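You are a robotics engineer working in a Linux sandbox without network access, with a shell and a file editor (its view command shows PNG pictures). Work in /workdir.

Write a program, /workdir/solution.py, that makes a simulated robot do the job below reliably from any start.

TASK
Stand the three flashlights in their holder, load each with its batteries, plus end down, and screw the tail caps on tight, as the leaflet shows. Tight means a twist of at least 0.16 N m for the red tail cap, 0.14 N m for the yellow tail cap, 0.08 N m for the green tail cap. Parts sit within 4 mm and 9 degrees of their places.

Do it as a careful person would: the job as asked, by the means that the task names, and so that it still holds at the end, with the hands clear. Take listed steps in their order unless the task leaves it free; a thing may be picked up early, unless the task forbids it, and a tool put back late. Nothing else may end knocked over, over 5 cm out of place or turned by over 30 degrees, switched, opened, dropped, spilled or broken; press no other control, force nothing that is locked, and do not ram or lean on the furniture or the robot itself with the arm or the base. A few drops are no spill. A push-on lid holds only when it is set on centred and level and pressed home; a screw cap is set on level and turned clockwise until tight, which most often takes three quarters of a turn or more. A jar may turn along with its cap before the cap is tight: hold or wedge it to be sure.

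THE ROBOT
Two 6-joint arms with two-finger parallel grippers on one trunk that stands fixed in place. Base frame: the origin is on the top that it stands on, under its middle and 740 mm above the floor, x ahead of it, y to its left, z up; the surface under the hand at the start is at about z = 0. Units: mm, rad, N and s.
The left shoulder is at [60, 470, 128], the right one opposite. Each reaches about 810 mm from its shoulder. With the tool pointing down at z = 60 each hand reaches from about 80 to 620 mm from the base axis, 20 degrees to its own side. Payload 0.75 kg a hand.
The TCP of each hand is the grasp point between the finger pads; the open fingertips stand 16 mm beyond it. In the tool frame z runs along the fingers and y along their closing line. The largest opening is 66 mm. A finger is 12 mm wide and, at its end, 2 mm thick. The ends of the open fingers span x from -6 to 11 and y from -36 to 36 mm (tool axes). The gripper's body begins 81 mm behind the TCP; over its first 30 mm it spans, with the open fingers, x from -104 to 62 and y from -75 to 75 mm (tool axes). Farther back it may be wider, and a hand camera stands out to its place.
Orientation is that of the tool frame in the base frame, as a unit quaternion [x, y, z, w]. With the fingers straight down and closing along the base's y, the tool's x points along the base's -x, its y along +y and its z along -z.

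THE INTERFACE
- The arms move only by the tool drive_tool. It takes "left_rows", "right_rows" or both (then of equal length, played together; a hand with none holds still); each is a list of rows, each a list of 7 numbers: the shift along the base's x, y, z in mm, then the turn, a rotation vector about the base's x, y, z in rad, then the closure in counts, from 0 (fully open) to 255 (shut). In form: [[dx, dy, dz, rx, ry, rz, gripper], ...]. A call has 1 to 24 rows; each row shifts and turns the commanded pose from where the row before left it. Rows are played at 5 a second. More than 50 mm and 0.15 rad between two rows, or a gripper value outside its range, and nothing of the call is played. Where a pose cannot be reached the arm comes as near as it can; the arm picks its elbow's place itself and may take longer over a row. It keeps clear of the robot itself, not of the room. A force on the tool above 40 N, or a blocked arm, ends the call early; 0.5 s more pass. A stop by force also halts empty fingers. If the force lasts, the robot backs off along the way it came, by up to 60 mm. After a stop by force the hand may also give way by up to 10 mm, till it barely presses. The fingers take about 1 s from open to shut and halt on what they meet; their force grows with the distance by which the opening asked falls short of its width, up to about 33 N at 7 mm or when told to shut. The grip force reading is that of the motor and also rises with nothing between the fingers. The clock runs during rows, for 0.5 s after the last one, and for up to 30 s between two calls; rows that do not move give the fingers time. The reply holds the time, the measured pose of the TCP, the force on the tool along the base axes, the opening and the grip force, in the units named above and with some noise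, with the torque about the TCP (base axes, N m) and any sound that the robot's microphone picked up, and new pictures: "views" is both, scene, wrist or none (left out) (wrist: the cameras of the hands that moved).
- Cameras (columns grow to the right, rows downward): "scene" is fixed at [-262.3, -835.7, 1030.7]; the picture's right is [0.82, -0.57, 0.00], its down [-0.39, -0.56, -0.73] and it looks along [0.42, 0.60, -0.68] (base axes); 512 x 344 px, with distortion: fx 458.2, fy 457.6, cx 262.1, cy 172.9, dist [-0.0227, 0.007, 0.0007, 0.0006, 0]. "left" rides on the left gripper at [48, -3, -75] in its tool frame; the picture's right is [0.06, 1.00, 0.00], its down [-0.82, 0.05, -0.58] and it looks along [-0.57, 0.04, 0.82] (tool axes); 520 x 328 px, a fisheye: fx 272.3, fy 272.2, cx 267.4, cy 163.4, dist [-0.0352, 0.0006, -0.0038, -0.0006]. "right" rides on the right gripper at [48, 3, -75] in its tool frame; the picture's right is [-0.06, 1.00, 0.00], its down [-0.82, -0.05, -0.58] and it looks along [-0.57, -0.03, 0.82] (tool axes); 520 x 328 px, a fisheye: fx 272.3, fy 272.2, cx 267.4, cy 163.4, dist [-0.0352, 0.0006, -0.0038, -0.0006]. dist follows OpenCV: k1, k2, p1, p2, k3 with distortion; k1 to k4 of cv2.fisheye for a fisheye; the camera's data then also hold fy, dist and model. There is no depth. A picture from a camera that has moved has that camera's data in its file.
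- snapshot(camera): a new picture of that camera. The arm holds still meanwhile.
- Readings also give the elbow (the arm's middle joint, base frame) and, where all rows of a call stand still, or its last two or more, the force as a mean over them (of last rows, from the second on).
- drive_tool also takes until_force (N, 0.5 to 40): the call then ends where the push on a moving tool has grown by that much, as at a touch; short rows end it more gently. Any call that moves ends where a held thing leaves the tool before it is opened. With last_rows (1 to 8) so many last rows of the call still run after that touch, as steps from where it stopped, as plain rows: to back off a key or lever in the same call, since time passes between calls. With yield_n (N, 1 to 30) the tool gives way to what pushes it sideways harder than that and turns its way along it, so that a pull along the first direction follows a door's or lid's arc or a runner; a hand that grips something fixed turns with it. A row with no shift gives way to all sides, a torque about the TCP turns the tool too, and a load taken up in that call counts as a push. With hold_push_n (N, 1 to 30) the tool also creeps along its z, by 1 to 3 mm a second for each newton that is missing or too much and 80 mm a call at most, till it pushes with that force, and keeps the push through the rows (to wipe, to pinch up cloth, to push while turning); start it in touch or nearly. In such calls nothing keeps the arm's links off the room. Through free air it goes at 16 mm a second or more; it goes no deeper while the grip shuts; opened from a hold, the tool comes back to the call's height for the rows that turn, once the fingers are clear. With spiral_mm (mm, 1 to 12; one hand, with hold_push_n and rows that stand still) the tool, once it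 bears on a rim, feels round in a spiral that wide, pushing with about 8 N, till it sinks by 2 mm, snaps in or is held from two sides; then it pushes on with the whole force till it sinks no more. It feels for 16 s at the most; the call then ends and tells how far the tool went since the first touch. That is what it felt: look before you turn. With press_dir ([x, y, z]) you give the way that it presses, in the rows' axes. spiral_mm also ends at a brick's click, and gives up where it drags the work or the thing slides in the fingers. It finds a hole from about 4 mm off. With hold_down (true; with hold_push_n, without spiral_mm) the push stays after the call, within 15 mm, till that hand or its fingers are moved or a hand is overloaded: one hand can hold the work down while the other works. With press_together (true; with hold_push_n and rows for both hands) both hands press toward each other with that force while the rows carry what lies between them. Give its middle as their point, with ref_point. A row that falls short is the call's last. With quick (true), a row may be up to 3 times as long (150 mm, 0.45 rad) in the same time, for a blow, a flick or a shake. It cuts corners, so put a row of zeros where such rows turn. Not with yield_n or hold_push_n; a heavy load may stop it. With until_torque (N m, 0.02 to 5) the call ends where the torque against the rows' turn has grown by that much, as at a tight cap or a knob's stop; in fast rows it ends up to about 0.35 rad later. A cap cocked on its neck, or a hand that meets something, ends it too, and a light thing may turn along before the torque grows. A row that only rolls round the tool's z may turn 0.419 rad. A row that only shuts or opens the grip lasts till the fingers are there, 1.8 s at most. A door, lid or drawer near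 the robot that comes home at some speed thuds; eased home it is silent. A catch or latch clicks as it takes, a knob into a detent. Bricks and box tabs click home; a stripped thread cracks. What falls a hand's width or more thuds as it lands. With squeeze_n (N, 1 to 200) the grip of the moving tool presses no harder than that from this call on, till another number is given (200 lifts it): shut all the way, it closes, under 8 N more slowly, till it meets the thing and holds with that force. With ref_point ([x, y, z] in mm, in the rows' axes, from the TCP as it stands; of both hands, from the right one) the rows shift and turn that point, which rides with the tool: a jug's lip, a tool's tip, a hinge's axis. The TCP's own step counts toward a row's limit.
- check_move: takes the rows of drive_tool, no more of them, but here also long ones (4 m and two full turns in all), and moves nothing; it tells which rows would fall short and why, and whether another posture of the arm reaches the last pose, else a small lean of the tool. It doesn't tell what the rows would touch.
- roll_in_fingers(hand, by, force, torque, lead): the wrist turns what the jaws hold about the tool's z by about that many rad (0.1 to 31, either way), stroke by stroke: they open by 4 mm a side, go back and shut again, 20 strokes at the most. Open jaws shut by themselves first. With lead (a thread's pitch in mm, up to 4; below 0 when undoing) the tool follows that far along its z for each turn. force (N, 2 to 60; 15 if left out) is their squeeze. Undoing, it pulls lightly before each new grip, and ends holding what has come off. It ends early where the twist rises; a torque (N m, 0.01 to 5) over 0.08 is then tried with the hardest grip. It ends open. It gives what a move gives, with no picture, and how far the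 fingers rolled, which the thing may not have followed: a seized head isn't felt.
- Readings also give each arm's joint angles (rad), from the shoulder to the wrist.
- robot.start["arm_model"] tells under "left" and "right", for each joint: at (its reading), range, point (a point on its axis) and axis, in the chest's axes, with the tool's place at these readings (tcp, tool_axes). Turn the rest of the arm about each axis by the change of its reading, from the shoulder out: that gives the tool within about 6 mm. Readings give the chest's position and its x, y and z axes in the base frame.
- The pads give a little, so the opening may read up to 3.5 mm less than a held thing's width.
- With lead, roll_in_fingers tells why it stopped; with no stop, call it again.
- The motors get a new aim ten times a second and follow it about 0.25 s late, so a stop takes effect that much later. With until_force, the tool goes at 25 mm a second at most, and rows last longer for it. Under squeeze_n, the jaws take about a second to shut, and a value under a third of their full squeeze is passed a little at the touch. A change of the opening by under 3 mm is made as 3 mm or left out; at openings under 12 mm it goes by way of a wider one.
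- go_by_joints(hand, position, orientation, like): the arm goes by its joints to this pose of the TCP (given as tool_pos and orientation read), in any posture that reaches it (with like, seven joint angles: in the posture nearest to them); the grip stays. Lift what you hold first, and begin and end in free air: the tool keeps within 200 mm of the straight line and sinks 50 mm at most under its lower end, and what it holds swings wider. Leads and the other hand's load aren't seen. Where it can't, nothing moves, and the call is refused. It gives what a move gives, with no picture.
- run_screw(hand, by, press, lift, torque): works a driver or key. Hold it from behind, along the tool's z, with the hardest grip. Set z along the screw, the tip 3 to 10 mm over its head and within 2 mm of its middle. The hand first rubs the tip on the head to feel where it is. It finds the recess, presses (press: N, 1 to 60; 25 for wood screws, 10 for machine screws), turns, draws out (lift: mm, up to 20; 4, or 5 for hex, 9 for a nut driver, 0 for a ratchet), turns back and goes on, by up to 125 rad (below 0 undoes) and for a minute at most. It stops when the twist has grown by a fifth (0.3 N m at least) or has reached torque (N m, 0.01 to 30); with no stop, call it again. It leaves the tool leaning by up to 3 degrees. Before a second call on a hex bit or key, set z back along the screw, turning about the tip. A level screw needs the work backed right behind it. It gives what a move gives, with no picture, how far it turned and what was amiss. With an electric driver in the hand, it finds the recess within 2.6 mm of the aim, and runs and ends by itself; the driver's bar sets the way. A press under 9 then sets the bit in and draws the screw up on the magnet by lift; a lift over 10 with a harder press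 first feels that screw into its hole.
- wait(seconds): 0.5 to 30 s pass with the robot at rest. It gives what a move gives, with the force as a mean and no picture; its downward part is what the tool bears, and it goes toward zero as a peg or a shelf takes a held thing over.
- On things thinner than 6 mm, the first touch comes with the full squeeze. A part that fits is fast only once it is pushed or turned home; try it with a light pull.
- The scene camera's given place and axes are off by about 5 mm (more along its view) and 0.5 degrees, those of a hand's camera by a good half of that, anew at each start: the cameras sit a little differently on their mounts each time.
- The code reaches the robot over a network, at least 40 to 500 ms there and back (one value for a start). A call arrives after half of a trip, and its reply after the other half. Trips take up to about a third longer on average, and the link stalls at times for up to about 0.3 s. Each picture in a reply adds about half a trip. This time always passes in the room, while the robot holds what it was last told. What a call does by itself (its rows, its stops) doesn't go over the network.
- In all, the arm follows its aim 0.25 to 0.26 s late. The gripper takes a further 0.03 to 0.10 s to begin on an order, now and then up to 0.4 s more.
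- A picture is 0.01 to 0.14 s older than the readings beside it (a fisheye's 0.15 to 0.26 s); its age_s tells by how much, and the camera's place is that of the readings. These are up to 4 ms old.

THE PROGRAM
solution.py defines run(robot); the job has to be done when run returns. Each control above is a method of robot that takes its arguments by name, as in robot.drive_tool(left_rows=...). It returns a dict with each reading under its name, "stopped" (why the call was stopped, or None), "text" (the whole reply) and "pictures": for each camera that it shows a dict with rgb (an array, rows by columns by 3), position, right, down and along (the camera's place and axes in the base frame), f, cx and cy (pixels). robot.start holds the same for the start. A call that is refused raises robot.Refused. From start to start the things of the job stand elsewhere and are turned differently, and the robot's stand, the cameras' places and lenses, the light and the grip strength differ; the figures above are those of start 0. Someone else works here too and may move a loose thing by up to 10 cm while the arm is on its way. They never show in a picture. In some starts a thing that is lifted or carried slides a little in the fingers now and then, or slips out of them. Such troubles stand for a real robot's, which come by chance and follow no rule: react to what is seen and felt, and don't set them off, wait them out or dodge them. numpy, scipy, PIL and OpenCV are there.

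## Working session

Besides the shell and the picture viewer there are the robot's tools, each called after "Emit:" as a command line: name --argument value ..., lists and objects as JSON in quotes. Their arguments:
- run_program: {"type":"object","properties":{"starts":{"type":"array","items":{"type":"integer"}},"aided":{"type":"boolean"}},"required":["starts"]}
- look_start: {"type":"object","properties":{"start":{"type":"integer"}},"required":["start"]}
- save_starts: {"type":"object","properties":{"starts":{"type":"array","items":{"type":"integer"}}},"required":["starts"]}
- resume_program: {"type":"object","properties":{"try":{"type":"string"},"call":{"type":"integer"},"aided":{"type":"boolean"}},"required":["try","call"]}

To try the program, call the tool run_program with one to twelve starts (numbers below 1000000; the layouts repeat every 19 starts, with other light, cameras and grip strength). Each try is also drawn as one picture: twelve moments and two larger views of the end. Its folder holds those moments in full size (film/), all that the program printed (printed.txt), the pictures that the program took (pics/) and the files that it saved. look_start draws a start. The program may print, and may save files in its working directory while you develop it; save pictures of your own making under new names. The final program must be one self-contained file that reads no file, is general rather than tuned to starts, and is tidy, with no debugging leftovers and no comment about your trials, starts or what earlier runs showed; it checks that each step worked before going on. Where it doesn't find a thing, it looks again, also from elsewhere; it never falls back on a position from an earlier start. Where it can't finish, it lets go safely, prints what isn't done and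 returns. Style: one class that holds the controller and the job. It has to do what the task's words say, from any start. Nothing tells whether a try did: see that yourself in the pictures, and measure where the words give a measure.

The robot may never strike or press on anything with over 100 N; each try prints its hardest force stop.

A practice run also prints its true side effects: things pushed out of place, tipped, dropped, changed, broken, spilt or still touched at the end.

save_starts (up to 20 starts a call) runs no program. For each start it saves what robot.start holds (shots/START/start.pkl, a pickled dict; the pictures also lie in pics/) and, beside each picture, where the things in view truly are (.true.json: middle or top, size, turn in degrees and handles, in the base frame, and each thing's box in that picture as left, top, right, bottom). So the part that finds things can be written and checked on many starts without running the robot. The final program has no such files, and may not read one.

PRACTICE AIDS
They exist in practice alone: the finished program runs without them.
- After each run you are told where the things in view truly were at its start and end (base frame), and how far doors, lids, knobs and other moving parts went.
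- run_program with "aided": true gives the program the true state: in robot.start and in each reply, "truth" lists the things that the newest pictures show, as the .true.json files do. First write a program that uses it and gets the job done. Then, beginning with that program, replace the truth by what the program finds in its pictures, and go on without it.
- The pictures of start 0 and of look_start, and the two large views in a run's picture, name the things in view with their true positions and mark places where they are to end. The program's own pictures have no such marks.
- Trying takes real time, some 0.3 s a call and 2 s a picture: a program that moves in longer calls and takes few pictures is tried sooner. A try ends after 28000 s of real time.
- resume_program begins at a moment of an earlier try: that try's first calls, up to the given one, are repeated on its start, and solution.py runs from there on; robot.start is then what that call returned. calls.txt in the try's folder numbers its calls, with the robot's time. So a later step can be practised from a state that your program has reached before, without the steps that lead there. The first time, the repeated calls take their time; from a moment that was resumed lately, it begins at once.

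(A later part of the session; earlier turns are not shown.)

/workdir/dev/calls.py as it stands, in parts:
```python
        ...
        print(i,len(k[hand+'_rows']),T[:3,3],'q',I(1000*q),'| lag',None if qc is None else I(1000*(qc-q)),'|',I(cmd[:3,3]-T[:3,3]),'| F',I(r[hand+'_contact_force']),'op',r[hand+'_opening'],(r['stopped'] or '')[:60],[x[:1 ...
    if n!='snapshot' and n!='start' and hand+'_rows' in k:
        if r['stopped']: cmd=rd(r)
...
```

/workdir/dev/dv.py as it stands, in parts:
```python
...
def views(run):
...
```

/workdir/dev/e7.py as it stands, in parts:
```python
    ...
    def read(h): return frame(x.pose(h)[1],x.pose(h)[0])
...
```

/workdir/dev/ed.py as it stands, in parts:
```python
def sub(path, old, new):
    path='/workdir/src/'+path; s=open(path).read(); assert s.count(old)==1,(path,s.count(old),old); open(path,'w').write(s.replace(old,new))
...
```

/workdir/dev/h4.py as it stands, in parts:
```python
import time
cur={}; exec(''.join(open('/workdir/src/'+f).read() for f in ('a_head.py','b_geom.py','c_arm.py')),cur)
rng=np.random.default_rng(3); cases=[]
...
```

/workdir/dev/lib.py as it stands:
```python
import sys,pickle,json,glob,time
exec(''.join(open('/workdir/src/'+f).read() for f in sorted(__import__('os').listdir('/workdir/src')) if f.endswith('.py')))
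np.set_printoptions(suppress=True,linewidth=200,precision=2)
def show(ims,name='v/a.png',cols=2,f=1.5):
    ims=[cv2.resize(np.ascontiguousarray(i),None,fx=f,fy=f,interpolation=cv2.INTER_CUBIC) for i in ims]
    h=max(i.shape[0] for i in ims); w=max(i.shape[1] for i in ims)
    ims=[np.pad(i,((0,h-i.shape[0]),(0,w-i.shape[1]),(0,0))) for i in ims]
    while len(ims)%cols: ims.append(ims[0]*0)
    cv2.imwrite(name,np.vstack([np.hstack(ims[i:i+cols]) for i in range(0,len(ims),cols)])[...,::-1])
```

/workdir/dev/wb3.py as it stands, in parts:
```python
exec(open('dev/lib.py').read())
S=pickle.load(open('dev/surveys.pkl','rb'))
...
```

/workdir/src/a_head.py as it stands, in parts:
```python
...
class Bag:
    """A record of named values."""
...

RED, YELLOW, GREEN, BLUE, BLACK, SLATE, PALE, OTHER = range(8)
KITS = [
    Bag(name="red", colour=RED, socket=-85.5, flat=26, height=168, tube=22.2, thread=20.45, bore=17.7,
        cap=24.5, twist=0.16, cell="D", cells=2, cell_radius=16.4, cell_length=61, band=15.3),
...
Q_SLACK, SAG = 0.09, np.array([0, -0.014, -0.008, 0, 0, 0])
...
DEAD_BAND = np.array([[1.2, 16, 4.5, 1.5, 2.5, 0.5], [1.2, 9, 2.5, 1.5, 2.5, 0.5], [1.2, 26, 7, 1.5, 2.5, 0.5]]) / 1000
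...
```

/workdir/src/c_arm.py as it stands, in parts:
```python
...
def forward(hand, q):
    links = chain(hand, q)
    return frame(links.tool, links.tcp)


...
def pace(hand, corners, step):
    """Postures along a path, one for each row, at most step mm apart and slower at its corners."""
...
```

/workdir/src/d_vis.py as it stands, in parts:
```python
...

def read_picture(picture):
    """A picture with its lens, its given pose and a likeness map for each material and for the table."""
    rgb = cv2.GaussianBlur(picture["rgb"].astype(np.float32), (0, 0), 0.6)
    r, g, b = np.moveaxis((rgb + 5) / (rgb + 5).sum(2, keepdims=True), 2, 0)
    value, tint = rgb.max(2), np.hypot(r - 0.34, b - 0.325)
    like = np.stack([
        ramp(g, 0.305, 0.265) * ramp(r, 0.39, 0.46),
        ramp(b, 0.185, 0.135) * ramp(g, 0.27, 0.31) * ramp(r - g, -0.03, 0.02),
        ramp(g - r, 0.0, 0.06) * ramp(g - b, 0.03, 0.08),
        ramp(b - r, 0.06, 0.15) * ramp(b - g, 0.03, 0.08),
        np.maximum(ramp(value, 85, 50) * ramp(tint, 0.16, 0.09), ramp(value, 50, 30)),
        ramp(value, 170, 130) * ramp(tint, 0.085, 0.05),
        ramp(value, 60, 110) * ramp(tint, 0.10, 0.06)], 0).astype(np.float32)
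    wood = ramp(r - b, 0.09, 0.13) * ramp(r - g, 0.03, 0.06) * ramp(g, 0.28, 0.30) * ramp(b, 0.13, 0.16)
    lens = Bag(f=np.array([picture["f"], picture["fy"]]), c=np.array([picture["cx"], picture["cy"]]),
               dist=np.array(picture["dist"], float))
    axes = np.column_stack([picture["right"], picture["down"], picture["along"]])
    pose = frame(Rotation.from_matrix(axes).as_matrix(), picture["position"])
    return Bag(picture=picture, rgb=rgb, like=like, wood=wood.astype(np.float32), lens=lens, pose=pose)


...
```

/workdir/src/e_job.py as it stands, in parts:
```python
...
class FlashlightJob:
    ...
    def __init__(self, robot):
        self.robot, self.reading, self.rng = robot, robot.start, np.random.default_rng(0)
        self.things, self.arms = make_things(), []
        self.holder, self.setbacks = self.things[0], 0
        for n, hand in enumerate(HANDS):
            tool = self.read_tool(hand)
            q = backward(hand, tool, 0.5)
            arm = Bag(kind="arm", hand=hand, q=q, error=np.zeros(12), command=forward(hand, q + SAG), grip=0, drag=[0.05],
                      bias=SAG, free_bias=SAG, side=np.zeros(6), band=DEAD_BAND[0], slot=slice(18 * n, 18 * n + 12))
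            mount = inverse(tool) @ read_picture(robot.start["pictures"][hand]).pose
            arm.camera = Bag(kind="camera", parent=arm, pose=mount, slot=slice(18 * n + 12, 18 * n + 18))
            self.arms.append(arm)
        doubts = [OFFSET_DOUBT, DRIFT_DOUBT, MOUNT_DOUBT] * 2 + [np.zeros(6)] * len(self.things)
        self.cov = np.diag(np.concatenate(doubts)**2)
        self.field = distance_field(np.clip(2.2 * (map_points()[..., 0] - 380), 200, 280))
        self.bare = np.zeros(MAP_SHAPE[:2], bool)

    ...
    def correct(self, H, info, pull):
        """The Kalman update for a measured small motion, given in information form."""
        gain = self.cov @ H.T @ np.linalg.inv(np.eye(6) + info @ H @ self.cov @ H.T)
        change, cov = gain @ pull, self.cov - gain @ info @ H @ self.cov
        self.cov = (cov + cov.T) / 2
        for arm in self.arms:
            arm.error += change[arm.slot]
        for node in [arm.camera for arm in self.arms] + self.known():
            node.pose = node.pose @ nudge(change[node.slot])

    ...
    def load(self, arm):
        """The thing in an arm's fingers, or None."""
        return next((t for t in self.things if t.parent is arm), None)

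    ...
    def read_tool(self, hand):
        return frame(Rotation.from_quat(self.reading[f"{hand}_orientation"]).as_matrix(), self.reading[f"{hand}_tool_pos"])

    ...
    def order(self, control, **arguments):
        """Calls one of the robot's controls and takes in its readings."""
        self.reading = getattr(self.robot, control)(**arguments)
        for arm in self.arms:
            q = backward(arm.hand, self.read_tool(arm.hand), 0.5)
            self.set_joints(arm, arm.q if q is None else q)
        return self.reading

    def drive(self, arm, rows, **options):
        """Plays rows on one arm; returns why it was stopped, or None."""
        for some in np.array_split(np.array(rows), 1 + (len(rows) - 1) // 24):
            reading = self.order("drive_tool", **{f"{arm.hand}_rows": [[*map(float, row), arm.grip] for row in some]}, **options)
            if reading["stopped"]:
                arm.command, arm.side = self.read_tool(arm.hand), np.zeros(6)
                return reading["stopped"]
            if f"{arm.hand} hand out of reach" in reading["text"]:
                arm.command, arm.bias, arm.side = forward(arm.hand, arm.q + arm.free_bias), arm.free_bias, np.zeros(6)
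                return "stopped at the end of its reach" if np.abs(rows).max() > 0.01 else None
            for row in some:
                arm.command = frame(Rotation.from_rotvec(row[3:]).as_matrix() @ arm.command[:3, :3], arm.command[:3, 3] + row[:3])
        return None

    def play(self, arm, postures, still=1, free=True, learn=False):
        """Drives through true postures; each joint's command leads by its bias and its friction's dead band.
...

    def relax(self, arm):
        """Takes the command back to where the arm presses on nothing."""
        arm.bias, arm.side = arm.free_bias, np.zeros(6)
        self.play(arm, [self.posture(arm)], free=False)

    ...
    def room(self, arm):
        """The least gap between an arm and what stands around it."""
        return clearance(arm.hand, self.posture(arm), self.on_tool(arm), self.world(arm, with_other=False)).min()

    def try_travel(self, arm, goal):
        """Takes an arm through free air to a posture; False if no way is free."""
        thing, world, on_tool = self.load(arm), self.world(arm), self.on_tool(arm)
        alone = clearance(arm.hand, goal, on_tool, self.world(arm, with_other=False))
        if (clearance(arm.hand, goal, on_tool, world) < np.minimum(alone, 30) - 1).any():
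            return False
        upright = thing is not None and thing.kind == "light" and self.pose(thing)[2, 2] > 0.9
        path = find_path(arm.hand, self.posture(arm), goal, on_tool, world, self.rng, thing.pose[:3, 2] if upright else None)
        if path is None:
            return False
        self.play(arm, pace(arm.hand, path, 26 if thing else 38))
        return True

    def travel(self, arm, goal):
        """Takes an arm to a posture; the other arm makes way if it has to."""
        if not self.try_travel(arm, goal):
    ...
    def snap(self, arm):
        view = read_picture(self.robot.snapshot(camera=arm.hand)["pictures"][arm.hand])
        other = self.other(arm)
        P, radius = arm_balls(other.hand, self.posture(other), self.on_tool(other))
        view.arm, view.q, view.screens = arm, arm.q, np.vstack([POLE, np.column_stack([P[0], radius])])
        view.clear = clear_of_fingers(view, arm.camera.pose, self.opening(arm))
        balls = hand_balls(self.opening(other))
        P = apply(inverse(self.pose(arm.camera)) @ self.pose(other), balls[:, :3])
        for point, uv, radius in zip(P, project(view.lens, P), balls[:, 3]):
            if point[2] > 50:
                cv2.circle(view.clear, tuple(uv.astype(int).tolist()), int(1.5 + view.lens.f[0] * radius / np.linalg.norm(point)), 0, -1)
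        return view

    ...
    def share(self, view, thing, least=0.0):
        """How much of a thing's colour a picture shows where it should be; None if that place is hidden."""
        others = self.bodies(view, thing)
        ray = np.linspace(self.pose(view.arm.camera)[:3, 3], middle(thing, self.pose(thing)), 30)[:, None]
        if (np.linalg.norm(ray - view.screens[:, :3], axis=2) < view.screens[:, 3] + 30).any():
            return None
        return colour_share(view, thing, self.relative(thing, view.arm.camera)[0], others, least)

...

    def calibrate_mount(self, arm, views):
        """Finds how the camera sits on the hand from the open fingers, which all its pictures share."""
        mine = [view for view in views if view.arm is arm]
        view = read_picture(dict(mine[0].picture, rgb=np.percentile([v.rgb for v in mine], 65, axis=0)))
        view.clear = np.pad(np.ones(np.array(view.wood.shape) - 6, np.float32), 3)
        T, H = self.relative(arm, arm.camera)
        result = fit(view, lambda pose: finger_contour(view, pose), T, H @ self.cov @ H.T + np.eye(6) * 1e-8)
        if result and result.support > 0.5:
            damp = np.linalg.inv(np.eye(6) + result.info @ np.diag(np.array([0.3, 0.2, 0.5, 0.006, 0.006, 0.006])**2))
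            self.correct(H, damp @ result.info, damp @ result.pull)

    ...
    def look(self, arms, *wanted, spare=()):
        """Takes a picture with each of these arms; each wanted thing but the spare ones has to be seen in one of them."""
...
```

```bash
cd /workdir/dev && cat > e1.py <<'E'
from ed import *
sub('a_head.py','''RED, YELLOW, GREEN, BLUE, BLACK, SLATE, PALE, OTHER = range(8)
''','''RED, YELLOW, GREEN, BLUE, BLACK, SLATE, PALE, OTHER = range(8)
WOOD = np.array([155.0, 117, 84])
''')
sub('d_vis.py','''def read_picture(picture):
    """A picture with its lens, its given pose and a likeness map for each material and for the table."""
    rgb = cv2.GaussianBlur(picture["rgb"].astype(np.float32), (0, 0), 0.6)
''','''def colour_gains(pictures):
    """The gain for each colour channel that gives the table, the commonest warm colour in these pictures, its usual look."""
    pixels = np.vstack([cv2.blur(p["rgb"], (5, 5))[5:110:3, 110:410:3].reshape(-1, 3) for p in pictures]) + 1.0
    hue = np.log(pixels / pixels[:, [1]])
    table = (hue[:, 0] - hue[:, 2] > 0.25) & (pixels[:, 0] > 60)
    for _ in range(5):
        if table.mean() < 0.1:
            return np.ones(3)
        table = (np.linalg.norm(hue - np.median(hue[table], axis=0), axis=1) < 0.12) & (pixels[:, 0] > 60)
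    return WOOD / np.median(pixels[table], axis=0)


def read_picture(picture, gains=1.0):
    """A picture with its lens, its given pose and a likeness map for each material and for the table."""
    rgb = picture["rgb"] * gains
    rgb = np.where(picture["rgb"] >= 250, rgb.max(2, keepdims=True), rgb)
    rgb = cv2.GaussianBlur(rgb.astype(np.float32), (0, 0), 0.6)
''')
sub('e_job.py','''            arm = Bag(kind="arm", hand=hand, q=q, error=np.zeros(12), command=forward(hand, q + SAG), grip=0, drag=[0.05],
                      bias=SAG, free_bias=SAG, side=np.zeros(6), band=DEAD_BAND[0], slot=slice(18 * n, 18 * n + 12))
''','''            arm = Bag(kind="arm", hand=hand, q=q, error=np.zeros(12), slot=slice(18 * n, 18 * n + 12), grip=0, drag=[0.05],
                      command=forward(hand, q + SAG), pinned=False, bias=SAG, free_bias=SAG, side=np.zeros(6), band=DEAD_BAND[0])
''')
sub('e_job.py','''pose=mount, slot=slice(18 * n + 12, 18 * n + 18))''','''pose=mount, slot=slice(18 * n + 12, 18 * n + 18), gains=1.0)''')
sub('e_job.py','''                arm.command, arm.side = self.read_tool(arm.hand), np.zeros(6)
                return reading["stopped"]
''','''                arm.command, arm.side, arm.pinned = self.read_tool(arm.hand), np.zeros(6), False
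                return reading["stopped"]
''')
sub('e_job.py','''                arm.command, arm.bias, arm.side = forward(arm.hand, arm.q + arm.free_bias), arm.free_bias, np.zeros(6)
''','''                arm.command, arm.bias = forward(arm.hand, arm.q + arm.free_bias), arm.free_bias
                arm.side, arm.pinned = np.zeros(6), False
''')
sub('e_job.py','''    def relax(self, arm):
''','''    def pin(self, arm):
        """Gives an arm in free air its commanded pose outright: rows only add to it, and a stop leaves it in doubt."""
        T = forward(arm.hand, arm.q + SAG + arm.side * arm.band)
        with suppress(self.robot.Refused):
            self.order("go_by_joints", hand=arm.hand, position=T[:3, 3].tolist(), like=list(self.reading[f"{arm.hand}_joint angles"]),
                       orientation=Rotation.from_matrix(T[:3, :3]).as_quat().tolist())
            arm.command, arm.bias, arm.free_bias, arm.pinned = T, SAG, SAG, not self.reading["stopped"]
            self.play(arm, [])

    def relax(self, arm):
''')
sub('e_job.py','''        self.play(arm, pace(arm.hand, path, 26 if thing else 38))
        return True
''','''        self.play(arm, pace(arm.hand, path, 26 if thing else 38))
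        if not arm.pinned and self.room(arm) > 25:
            self.pin(arm)
        return True
''')
sub('e_job.py','''["pictures"][arm.hand])
        other = self.other(arm)''','''["pictures"][arm.hand], arm.camera.gains)
        other = self.other(arm)''')
sub('e_job.py','''    def calibrate_mount(self, arm, views):
        """Finds how the camera sits on the hand from the open fingers, which all its pictures share."""
        mine = [view for view in views if view.arm is arm]
        view = read_picture(dict(mine[0].picture, rgb=np.percentile([v.rgb for v in mine], 65, axis=0)))
''','''    def calibrate_camera(self, arm, views):
        """Balances a camera's colours by the table, and finds how it sits on the hand from the fingers in its pictures."""
        arm.camera.gains = colour_gains([view.picture for view in views])
        for view in views:
            vars(view).update(vars(read_picture(view.picture, arm.camera.gains)))
        view = read_picture(dict(views[0].picture, rgb=np.percentile([v.rgb for v in views], 65, axis=0)))
''')
sub('e_job.py','''        for arm in self.arms:
            self.calibrate_mount(arm, views)
''','''        for arm in self.arms:
            if any(view.arm is arm for view in views):
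                self.calibrate_camera(arm, [view for view in views if view.arm is arm])
''')
E
python e1.py; cd ..; grep -n -B12 -A8 "can't reach" runs/022_start38/notes.txt | cut -d'#' -f1 | cut -c1-200 | head -70
```

```text
21- 17 c81 l tip [-0. 0.2 24.6] sd [0.4 0.3 0.4] lean [-0.1 0.1] err [0. 0.2 1.9] tilt 1 hh0.91/0 gl0.83/2 <  
22- 18 c84 r tip [0.2 0.6 1.2] sd [0.4 0.4 0.5] lean [-0.4 -0.1] err [-0.1 0.3 0.5] tilt 0 hh0.92/5 gl0.53/1 gl+0.56/1 < g1.2,-0.3 g1.0,2.0  
23- 19 c85 l tip [0.2 0.7 1. ] sd [0.4 0.3 0.4] lean [-0.3 -0.1] err [-0.1 0.4 0.2] tilt 0 hh0.89/1 gl0.80/1 <  
24- 20 c89 r in tool [ 1.6 0.1 178.8] op 49.4 err [-0.4 3.4 -0.3] tilt 0 gl0.46/3 gl+0.57/5 < rlx g0.2,-1.7  
25- 21 c90 l in tool [-68.3 4. 292.6] op 49.4 err [-0.7 3.1 -0.1] tilt 0 gl0.76/1 <  
26-CHECK s_gll 90
27-PICK red flashlight right 219
28- 22 c93 r in tool [ 7.9 0.9 276.2] op 65.5 err [-0.7 3.9 0. ] tilt 0 rl0.86/0 <  
29- 23 c95 r in tool [ 5.1 1. 200.2] op 65.5 err [-0.5 3.7 0. ] tilt 0 rl0.74/0 < g1.2,-1.9  
30- 24 c97 r in tool [ 3.2 -1. 153.1] op 65.5 err [-0.5 3.9 0. ] tilt 0 rl0.75/1 < g1.2,-1.7  
31- 25 c104 r in tool [ 3.9 -0. 145.8] op 43.1 err [-0.1 2.2 -0.4] tilt 0 rl0.85/0 < g0.8,1.3 t0.2,0.0 g1.8,-0.7 g1.5,-2.0 g1.3,1.0  
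32-LINE red flashlight
33:MISHAP the right arm can't reach that far
34-LINE red flashlight
35:MISHAP the right arm can't reach that far
36-LINE red flashlight
37:MISHAP the right arm can't reach that far
38-LINE red flashlight
39:MISHAP the right arm can't reach that far
40-LINE red flashlight
41:MISHAP the right arm can't reach that far
42-LINE red flashlight
43- 26 c118 r in tool [ 3.8 -0.1 145.6] op 43.1 err [-0.7 2.8 -0.2] tilt 1 rl0.79/1 < rlx rlx g1.0,-2.5 rlx rlx g0.9,-0.8 rlx rlx rlx rlx rlx rlx  
44- 27 c120 r in tool [ 3.9 -0.1 145.6] op 43.1 err [-0.3 3.7 0.3] tilt 0 rl0.75/0 < g2.1,0.8  
45- 28 c126 r in tool [ 2.7 -0.4 205.2] op 66.0 err [-0.3 2.5 -0. ] tilt 0 rl0.79/1 < g1.2,1.2 g0.6,2.3 rlx g1.2,3.1  
46-CHECK s_rll 126
47-PICK yellow flashlight right 287
48- 29 c129 r in tool [ 7. -1.7 295.8] op 61.0 err [-1.6 3. -0.5] tilt 0 yl0.73/0 <  
49- 30 c131 r in tool [ 3.2 1.2 231.6] op 61.0 err [-1.7 3. -0.5] tilt 0 yl0.74/2 < g1.2,0.2  
```

```bash
cd /workdir; grep -n -A22 "^PICK red flashlight" runs/022_start38/notes.txt | tail -24 | cut -d'#' -f1 | cut -c1-180; echo; grep -n -B14 -A12 "MISHAP" runs/022_start49/notes.txt | cut -d'#' -f1 | cut -c1-200 | tail -90
```

```text
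72- 49 c183 r in tool [ 54.6 0. 203.3] op 66.0 err [-0.9 4.7 0.1] tilt 0 rl0.81/1 < g0.2,-2.2 t0.9,-2.1 t0.6,-0.2 g1.2,3.6 rlx g1.7,5.9  
73:PICK red flashlight left 399
74- 50 c187 l in tool [ 0.8 5.5 263.7] op 65.5 err [-0.9 4.1 0.3] tilt 0 rl0.91/2 <  
75- 51 c189 l in tool [ 2.7 0.4 203.9] op 65.5 err [-0.9 4.1 0.2] tilt 0 rl0.85/0 < g0.5,2.3  
76- 52 c191 l in tool [ 3.8 0.3 154.8] op 65.5 err [-0.9 4. 0.2] tilt 0 rl0.80/0 < g0.3,0.3  
77- 53 c195 l in tool [ 3.3 -0. 144.1] op 43.1 err [-1.6 3.7 -0.2] tilt 1 rl0.89/0 < g0.4,-1.1 g1.4,-3.4  
78-LINE red flashlight
79- 54 c198 l tip [ 1.8 1.9 56.7] sd [0.6 0.5 0.6] lean [ 0.5 -0.6] err [ 0.5 -0.3 0.2] tilt 0 hh0.90/1 rl0.82/0 < w1,301,0.41  
80- 55 c199 r tip [ 1.8 1.9 56.8] sd [0.4 0.5 0.3] lean [ 0.5 -0.6] err [ 0.5 -0.3 0.3] tilt 1 hh0.92/1 rl0.89/0 <  
81- 56 c201 l tip [-0.9 2. 31.4] sd [0.5 0.4 0.4] lean [ 0.4 -0.3] err [ 0.7 0.1 -0.2] tilt 0 hh0.90/1 rl0.79/0 < g2.3,-2.1  
82- 57 c202 r tip [-1. 2.2 31.6] sd [0.3 0.4 0.3] lean [ 0.5 -0.4] err [0.7 0.3 0.1] tilt 0 hh0.90/0 rl0.88/0 <  
83- 58 c204 l tip [ 0.3 -0.5 25.3] sd [0.4 0.4 0.4] lean [ 0.2 -0. ] err [ 0.7 0.1 -0.2] tilt 0 hh0.90/0 rl0.83/0 < g0.9,1.5  
84- 59 c205 r tip [ 0.3 -0.3 25.5] sd [0.3 0.4 0.3] lean [ 0.2 -0. ] err [0.7 0.2 0. ] tilt 0 hh0.90/0 rl0.86/1 <  
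85- 60 c208 l tip [ 0.1 -1.3 1.3] sd [0.4 0.4 0.6] lean [0.1 0.7] err [ 0.2 -0.8 0.8] tilt 0 hh0.89/0 rl0.63/4 rl+0.65/1 < g0.8,2.9 g1.1,1.9  
86- 61 c209 r tip [-0.1 -1. 1. ] sd [0.3 0.4 0.4] lean [0.1 0.5] err [ 0.1 -0.6 0.6] tilt 0 hh0.90/0 rl0.92/2 <  
87- 62 c213 l in tool [ 7.7 -1.5 208. ] op 66.0 err [ 0. 4. -0.5] tilt 0 rl0.63/2 rl+0.64/4 < rlx g0.4,7.5  
88- 63 c214 r in tool [-33.3 0. 219. ] op 66.0 err [ 0.1 4.1 -0.2] tilt 0 rl0.77/3 <  
89-CHECK s_rll 214
90-PICK AA cell 1 left 460
91- 64 c217 l in tool [ 16.8 -0.6 127.5] op 31.0 err [-1.2 4.4 -0.2] tilt 90 A10.92/3 <  
92- 65 c219 l in tool [25.5 -0.2 51.6] op 31.0 err [-1.4 4.2 -0.2] tilt 90 A10.89/0 < g1.2,-1.3  
93- 66 c221 l in tool [29.7 -0.7 28.2] op 31.0 err [-1.4 4.2 -0.2] tilt 90 A10.92/0 < g0.7,0.8  
94- 67 c228 l in tool [30.9 -0.1 19.6] op 12.4 err [-1.6 3.7 -0.5] tilt 90 A10.91/1 < g0.5,-0.8 t1.0,-1.1 g0.8,0.8  
95-LINE AA cell 1

126- 101 c297 l in tool [28.5 -0.1 27. ] op 32.2 err [ 0.3 -0.6 0.2] tilt 90 D20.90/0 < g0.7,0.2 g1.2,-1.9  
127-LINE D cell 2
128-  STOP 299 drive_tool stopped in row 9 (left hand): the held thing left the tool; the commanded pose is now the measured one | ['heard: thud']
129:MISHAP the left arm was stopped in row 9 (left hand): the held thing left the tool; the commanded pose is now the measured one
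130-FORGET D cell 2
131-PICK D cell 2 left 602
132- 102 c314 l in tool [-35.3 0.5 120. ] op 50.2 err [ 1.2 -0.7 -0.4] tilt 84 D20.88/2 < rlx rlx  
133- 103 c316 l in tool [ 3.4 0.7 61.8] op 50.2 err [ 1.1 -0.7 -0.2] tilt 84 D20.78/0 < g0.9,-0.7  
134- 104 c318 l in tool [23.5 0.3 34.1] op 50.2 err [ 1.1 -0.6 0.9] tilt 84 D20.65/2 D2+0.65/1 < g0.2,0.9  
135- 105 c322 l in tool [31. 0.1 23.9] op 31.9 err [ 0.3 -0. 0.1] tilt 84 D20.93/8 < g0.0,-0.1 g2.1,-1.8  
136-LINE D cell 2
137- 106 c326 l tip [-0.8 -0.9 41.4] sd [1.1 0.7 0.5] lean [ 0.6 -0.4] err [-0.3 0.8 -0.1] tilt 178 D20.84/1 < w1,230,0.58  
138- 107 c327 r tip [-1.2 -1.3 41.2] sd [0.6 0.5 0.3] lean [ 0.7 -0.7] err [-0.6 0.3 -0.3] tilt 178 rl0.83/1 D20.95/1 <  
139- 108 c329 l tip [ 0.6 -0.9 15.3] sd [0.5 0.3 0.3] lean [0.4 0.2] err [-0.1 0.1 -0.2] tilt 179 rl0.90/4 D20.87/0 < g0.8,-1.2  
140- 109 c330 r tip [ 0.5 -0.9 15.1] sd [0.4 0.2 0.2] lean [ 0.3 -0.1] err [-0.1 0. -0.4] tilt 179 rl0.82/1 D20.87/2 <  
141- 110 c333 l tip [-0. 0.5 6. ] sd [0.4 0.2 0.2] lean [0.4 0.1] err [-0.6 -0.4 -0.5] tilt 179 rl0.81/2 D20.87/0 < g1.6,0.1 t0.3,0.2  
--
262-  STOP 608 drive_tool stopped in row 15 (left hand): the torque grew by the amount asked; the commanded pose is now the measured one | []
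263-   TRUE bound 18.76 ([328.0, 106.0, 182.0], -70.0, 0) (94.0, 79.0, 0) ([308.0, 22.0], -101.0) F [0.1, -0.2, 0.0] op 47.6 TW 
264-   TRUE stroke 18.76 ([328.0, 106.0, 182.0], -70.0, 0) (94.0, 79.0, 0) ([308.0, 22.0], -101.0) F [0.1, -0.2, 0.0] op 47.6 TW 
265- 198 c613 l in tool [-0.3 0.4 26. ] op 64.6 err [ 1. -0.6 0.6] tilt 0 rc0.84/1 < g1.0,4.6 rlx  
266- 199 c616 l in tool [-0.5 -0.2 24.3] op 64.6 err [ 1.1 -0.6 0.4] tilt 0 rc0.88/1 < g3.4,8.0 g0.3,1.0  
267-   TRUE regrip 18.76 ([328.0, 105.0, 181.0], -70.0, 0) (94.0, 79.0, 0) ([308.0, 22.0], -101.0) F [5.1, -6.9, 11.0] op 47.7 TW 
268-   TRUE tight True 18.81 ([328.0, 105.0, 181.0], -73.0, 0) (94.0, 77.0, 0) ([308.0, 22.0], -101.0) F [1.7, -2.7, 3.4] op 47.7 TW  -2.805/0.007/0.16 -2.787/0.009/0.20 -2.769/0.011/0.25 -2.756/0.018
269- 200 c632 l in tool [-1.8 0.5 72.7] op 65.7 err [ 0.8 -0.5 0.4] tilt 0 rc0.96/1 < g0.3,4.6 rlx g0.6,-0.0  
270-CHECK s_rcc 632
271-PICK yellow tail cap left 1207
272- 201 c636 l in tool [ 35.6 -0.9 126.4] op 65.7 err [ 0.1 -1.2 -0.9] tilt 0 yc0.82/1 <  
273- 202 c639 l in tool [19.1 1.2 60.7] op 65.7 err [ 0.1 -1.2 -0.9] tilt 0 yc0.87/0 < g3.5,1.7 t0.7,0.0  
274- 203 c641 l in tool [10.7 -0. 31.4] op 65.7 err [ 0.1 -1.2 -0.8] tilt 0 yc0.94/1 < g0.4,0.7  
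275-  STOP 644 drive_tool stopped in row 10 (left hand): the held thing left the tool; the commanded pose is now the measured one | []
276:MISHAP the left arm was stopped in row 10 (left hand): the held thing left the tool; the commanded pose is now the measured one
277-FORGET yellow tail cap
278-PICK yellow tail cap right 1267
279- 204 c661 r in tool [-52.4 -12. 82. ] op 65.4 err [ 0.1 -1.5 -0.1] tilt 0 yc0.75/1 < g0.7,-0.1 rlx rlx  
280- 205 c664 r in tool [-12.4 -0.4 30. ] op 65.4 err [ 0.4 -1.5 -0.1] tilt 0 yc1.00/1 < g3.6,-0.8 t0.9,-1.3  
281- 206 c666 r in tool [ 5.6 -0. 8.4] op 65.4 err [ 0.6 -1.5 -0.2] tilt 0 yc0.96/1 < g0.2,1.3  
282- 207 c670 r in tool [13.8 0.1 0.2] op 39.9 err [-0.2 -1.4 -1.3] tilt 1 yc0.82/2 < g0.5,-0.3 g0.9,0.5  
283-LINE yellow tail cap
284- 208 c673 r in tool [13.7 0.1 0.2] op 39.9 err [ 0.6 -0.4 -0.7] tilt 87 yc0.76/1 <  
285- 209 c675 r in tool [13.6 0.1 0.3] op 39.9 err [ 1.1 -0.8 -0.4] tilt 90 yc0.79/0 < g1.9,4.7  
286- 210 c681 r in tool [40.5 22.9 25.5] op 64.9 err [ 0.6 -0.4 0.5] tilt 90 yc0.00/0 yc+0.95/2 < g1.6,1.0 g1.5,1.7 rlx g2.7,0.4  
287-PICK yellow tail cap left 1312
288- 211 c687 l in tool [79.8 29.7 60.3] op 65.0 err [ 0.6 -0.4 0.5] tilt 90  <  
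289-FORGET yellow tail cap
290:MISHAP the yellow tail cap is not seen where it was expected
291-PICK yellow tail cap right 1358
292- 212 c702 r in tool [-61.2 -0.2 103.7] op 64.9 err [ 0.2 -1.1 0.3] tilt 90 yc0.88/3 < rlx rlx  
293- 213 c705 r in tool [-11.7 -0. 48. ] op 64.9 err [ 0.1 -1.3 0.3] tilt 90 yc0.96/1 < g7.3,-6.1 g2.5,-2.3  
294- 214 c708 r in tool [ 8.5 -0. 25.4] op 64.9 err [ 0.2 -1.3 0.3] tilt 90 yc0.99/1 < g2.2,-1.0 t1.1,-0.8  
295- 215 c713 r in tool [12.6 0.1 19.2] op 39.5 err [ 1.1 -1. -0.8] tilt 91 yc0.98/0 < g1.6,-0.2 t0.8,-0.3 g5.2,1.9  
296-LINE yellow tail cap
297- 216 c717 r in tool [12.6 0.1 19.1] op 39.5 err [ 3.8 -0.4 0.3] tilt 6 yc0.84/0 <  
298- 217 c719 r in tool [12.7 0.1 19. ] op 39.5 err [ 3.6 -1.1 -0. ] tilt 1 yc0.98/0 < g1.9,-3.0  
299- 218 c725 r in tool [39.5 0. 44.7] op 64.5 err [ 3.3 -0.6 -0. ] tilt 0 yc0.89/0 < g0.8,0.2 g0.7,2.5 rlx g0.4,-4.3  
300-PICK yellow tail cap left 1412
301- 219 c730 l in tool [ 27.8 7.4 127. ] op 65.0 err [ 2.3 -0.6 -0.1] tilt 0 yc0.89/1 <  
302- 220 c733 l in tool [18.8 0.4 60.6] op 65.0 err [ 2.1 -0.7 -0.1] tilt 0 yc0.93/1 < g3.1,1.0 t1.3,-0.5  
--
304- 222 c740 l in tool [ 7.4 0.2 21.5] op 40.0 err [ 2.3 -0.4 0.2] tilt 0 yc0.89/1 < g1.2,-0.1 t0.9,-0.5 g3.1,0.1  
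305-LINE yellow tail cap
306- 223 c744 l tip [ 2.8 -15.1 33.2] sd [0.4 0.7 1. ] lean [-0.7 0.6] err [-0.3 -0.1 -0.8] tilt 2 yl0.57/2 yl+0.63/10 yc0.82/0 < w1,244,0.18  
307- 224 c745 r tip [ 2.9 -15.2 33.9] sd [0.4 0.4 0.4] lean [-0.9 1. ] err [-0.3 0. -0.1] tilt 2 yl0.71/3 yc0.80/4 <  
308- 225 c747 l tip [ 0.1 1. 13.6] sd [0.3 0.4 0.6] lean [-0.2 0.1] err [-0. 0. -0.4] tilt 0 yl0.89/0 yc0.90/0 < g1.0,-2.8  
309- 226 c748 r tip [ 0. 1.1 13.6] sd [0.2 0.3 0.3] lean [-0.3 -0.1] err [-0.1 0.1 -0.4] tilt 0 yl0.63/2 yl+0.65/0 yc0.72/2 <  
310- 227 c750 l tip [-0.3 -0.2 7.1] sd [0.2 0.3 0.4] lean [-0.2 0.1] err [-0.4 0.7 0.1] tilt 1 yl0.84/0 yc0.95/0 < g0.4,1.0  
311- 228 c751 r tip [-0.2 -0.3 6.9] sd [0.2 0.2 0.3] lean [-0.3 -0. ] err [-0.3 0.7 -0.1] tilt 1 yl0.67/1 yc0.76/1 <  
312- 229 c753 l tip [-0.7 0.7 -4.4] sd [0.2 0.3 0.4] lean [-0.3 0.1] err [-0.9 0.7 -0.4] tilt 0 yl0.88/0 yc0.94/0 < g1.0,2.6  
313- 230 c754 r tip [-0.7 0.7 -4.5] sd [0.2 0.2 0.3] lean [-0.3 0.1] err [-0.9 0.7 -0.5] tilt 0 yl0.67/2 yc0.72/1 <  
314-   TRUE stroke 0.00 ([310.0, 17.0, 214.0], -50.0, 0) (108.0, -161.0, 0) ([308.0, 22.0], -101.0) F [6.2, -10.6, 5.0] op 40.0 TW 
315- 231 c757 l in tool [ 6.5 0.5 21.4] op 57.0 err [ 0.4 -0.6 1.1] tilt 0 yc0.98/0 < rlx  
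316- 232 c761 l in tool [ 0.5 0.6 20.7] op 57.0 err [ 0.5 -0.5 1. ] tilt 0 yc0.84/2 < g1.8,4.0 t0.9,1.9  
317- 233 c763 l in tool [ 2. 0.7 19.5] op 57.0 err [ 0.7 -0.7 0.6] tilt 0 yc0.79/2 <  
318:MISHAP the left arm can't reach that far
319-  STOP 764 drive_tool None | ['left hand out of reach, approached as far as the arm can: row 1 (row 1: the arm is stretched; short by 9.0 mm and 0.052 rad)']
320:MISHAP the left arm was stopped at the end of its reach
321:MISHAP the left arm can't reach that far
322:MISHAP no free way was found for the left arm
323- 234 c773 l in tool [ 28.3 0.9 104.8] op 65.0 err [ 0.7 -0.7 0.6] tilt 0 yc0.89/0 < rlx rlx g1.8,9.3 rlx  
324- 235 c776 l in tool [21.4 -0.3 64. ] op 65.0 err [ 0.7 -0.7 0.6] tilt 0 yc0.94/0 < g11.8,-6.2 g0.7,3.5  
325- 236 c779 l in tool [10.3 -0.1 30.3] op 65.0 err [ 0.8 -0.7 0.7] tilt 0 yc0.96/1 < g2.0,-4.0 t0.3,-0.6  
326-   TRUE stroke 0.00 ([312.0, 16.0, 213.0], -50.0, 0) (108.0, -161.0, 0) ([308.0, 22.0], -101.0) F [1.0, -0.9, 11.7] op 39.6 TW 
327- 237 c789 l in tool [10.4 -1. 23.7] op 56.7 err [ 0.7 -0.6 0.8] tilt 0 yc0.91/2 < g1.5,-0.4 t1.3,-1.0 t2.1,-1.1 t0.8,2.5 t1.0,2.2 g0.5,4.5 rlx  
328- 238 c796 l in tool [ 0.5 -0.1 18.7] op 56.7 err [ 0.8 -0.6 0.8] tilt 0 yc0.89/1 < g5.6,0.1 g1.9,-4.5 t0.4,5.9 g1.0,-2.5 t0.6,-0.3  
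329- 239 c798 l in tool [-2.8 1.5 0.9] op 56.7 err [ 0.9 -0.8 0.6] tilt 0 yc0.74/1 <  
330- 240 c802 l in tool [ 0.3 -1. 19. ] op 56.7 err [ 0.9 -0.8 0.6] tilt 0 yc0.81/0 < g0.8,-3.7 g1.4,4.4 t0.7,0.0  
331-   TRUE regrip 0.00 ([311.0, 16.0, 213.0], -50.0, 0) (108.0, -161.0, 0) ([308.0, 22.0], -101.0) F [6.0, -11.4, 6.0] op 40.1 TW 
332-   TRUE stroke 5.60 ([311.0, 17.0, 212.0], -11.0, 0) (108.0, -164.0, 0) ([308.0, 22.0], -101.0) F [1.8, -3.7, -2.0] op 40.1 TW  2.799/0.011/0.07
333- 241 c813 l in tool [-0.8 1.9 7.7] op 57.1 err [ 1. -1.6 0.8] tilt 0 yc0.90/1 < g0.2,4.5 rlx  
334- 242 c819 l in tool [-0.9 0.1 13.5] op 57.1 err [ 0.9 -1.5 0.8] tilt 0 yc0.93/1 < g1.7,0.3 t2.4,-0.8 t1.3,-2.3 t0.8,2.6 t1.2,-4.7  
```

```bash
cd /workdir; cat dev/ov.py; cat > dev/v1.py <<'E'
exec(open('dev/lib.py').read())
L=pickle.load(open('runs/022_start49/log.pkl','rb'))
S=[(i,k['camera'],r['pictures'][k['camera']]['rgb']) for i,(n,k,r) in enumerate(L) if n=='snapshot' and 660<i<720]
print([s[:2] for s in S])
ims=[]
for i,h,im in S:
    if i in (664,673,675,681,687,702,705,708) or 688<i<700:
        im=im.copy(); cv2.putText(im,f'{i}{h[0]}',(10,320),0,0.8,(255,255,255),2); ims.append(im)
show(ims,cols=3,f=1.1)
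E
python dev/v1.py
```

```text
import sys,cv2,numpy as np
run=sys.argv[1]; ims=[cv2.imread(f'/workdir/runs/{run}/o{int(n):03d}.jpg') for n in sys.argv[2:]]
cols=1 if len(ims)==1 else 2 if len(ims)<=6 else 3; f=1 if len(ims)<=2 else 0.8 if len(ims)<=4 else 0.62
ims=[cv2.resize(i,None,fx=f,fy=f,interpolation=cv2.INTER_AREA) for i in ims]
while len(ims)%cols: ims.append(ims[0]*0)
cv2.imwrite('/workdir/v/a.png',np.vstack([np.hstack(ims[i:i+cols]) for i in range(0,len(ims),cols)]))
[(661, 'right'), (664, 'right'), (666, 'right'), (670, 'right'), (673, 'right'), (675, 'right'), (681, 'right'), (687, 'left'), (693, 'right'), (696, 'right'), (698, 'right'), (700, 'right'), (702, 'right'), (705, 'right'), (708, 'right'), (713, 'right'), (717, 'right'), (719, 'right')]
```

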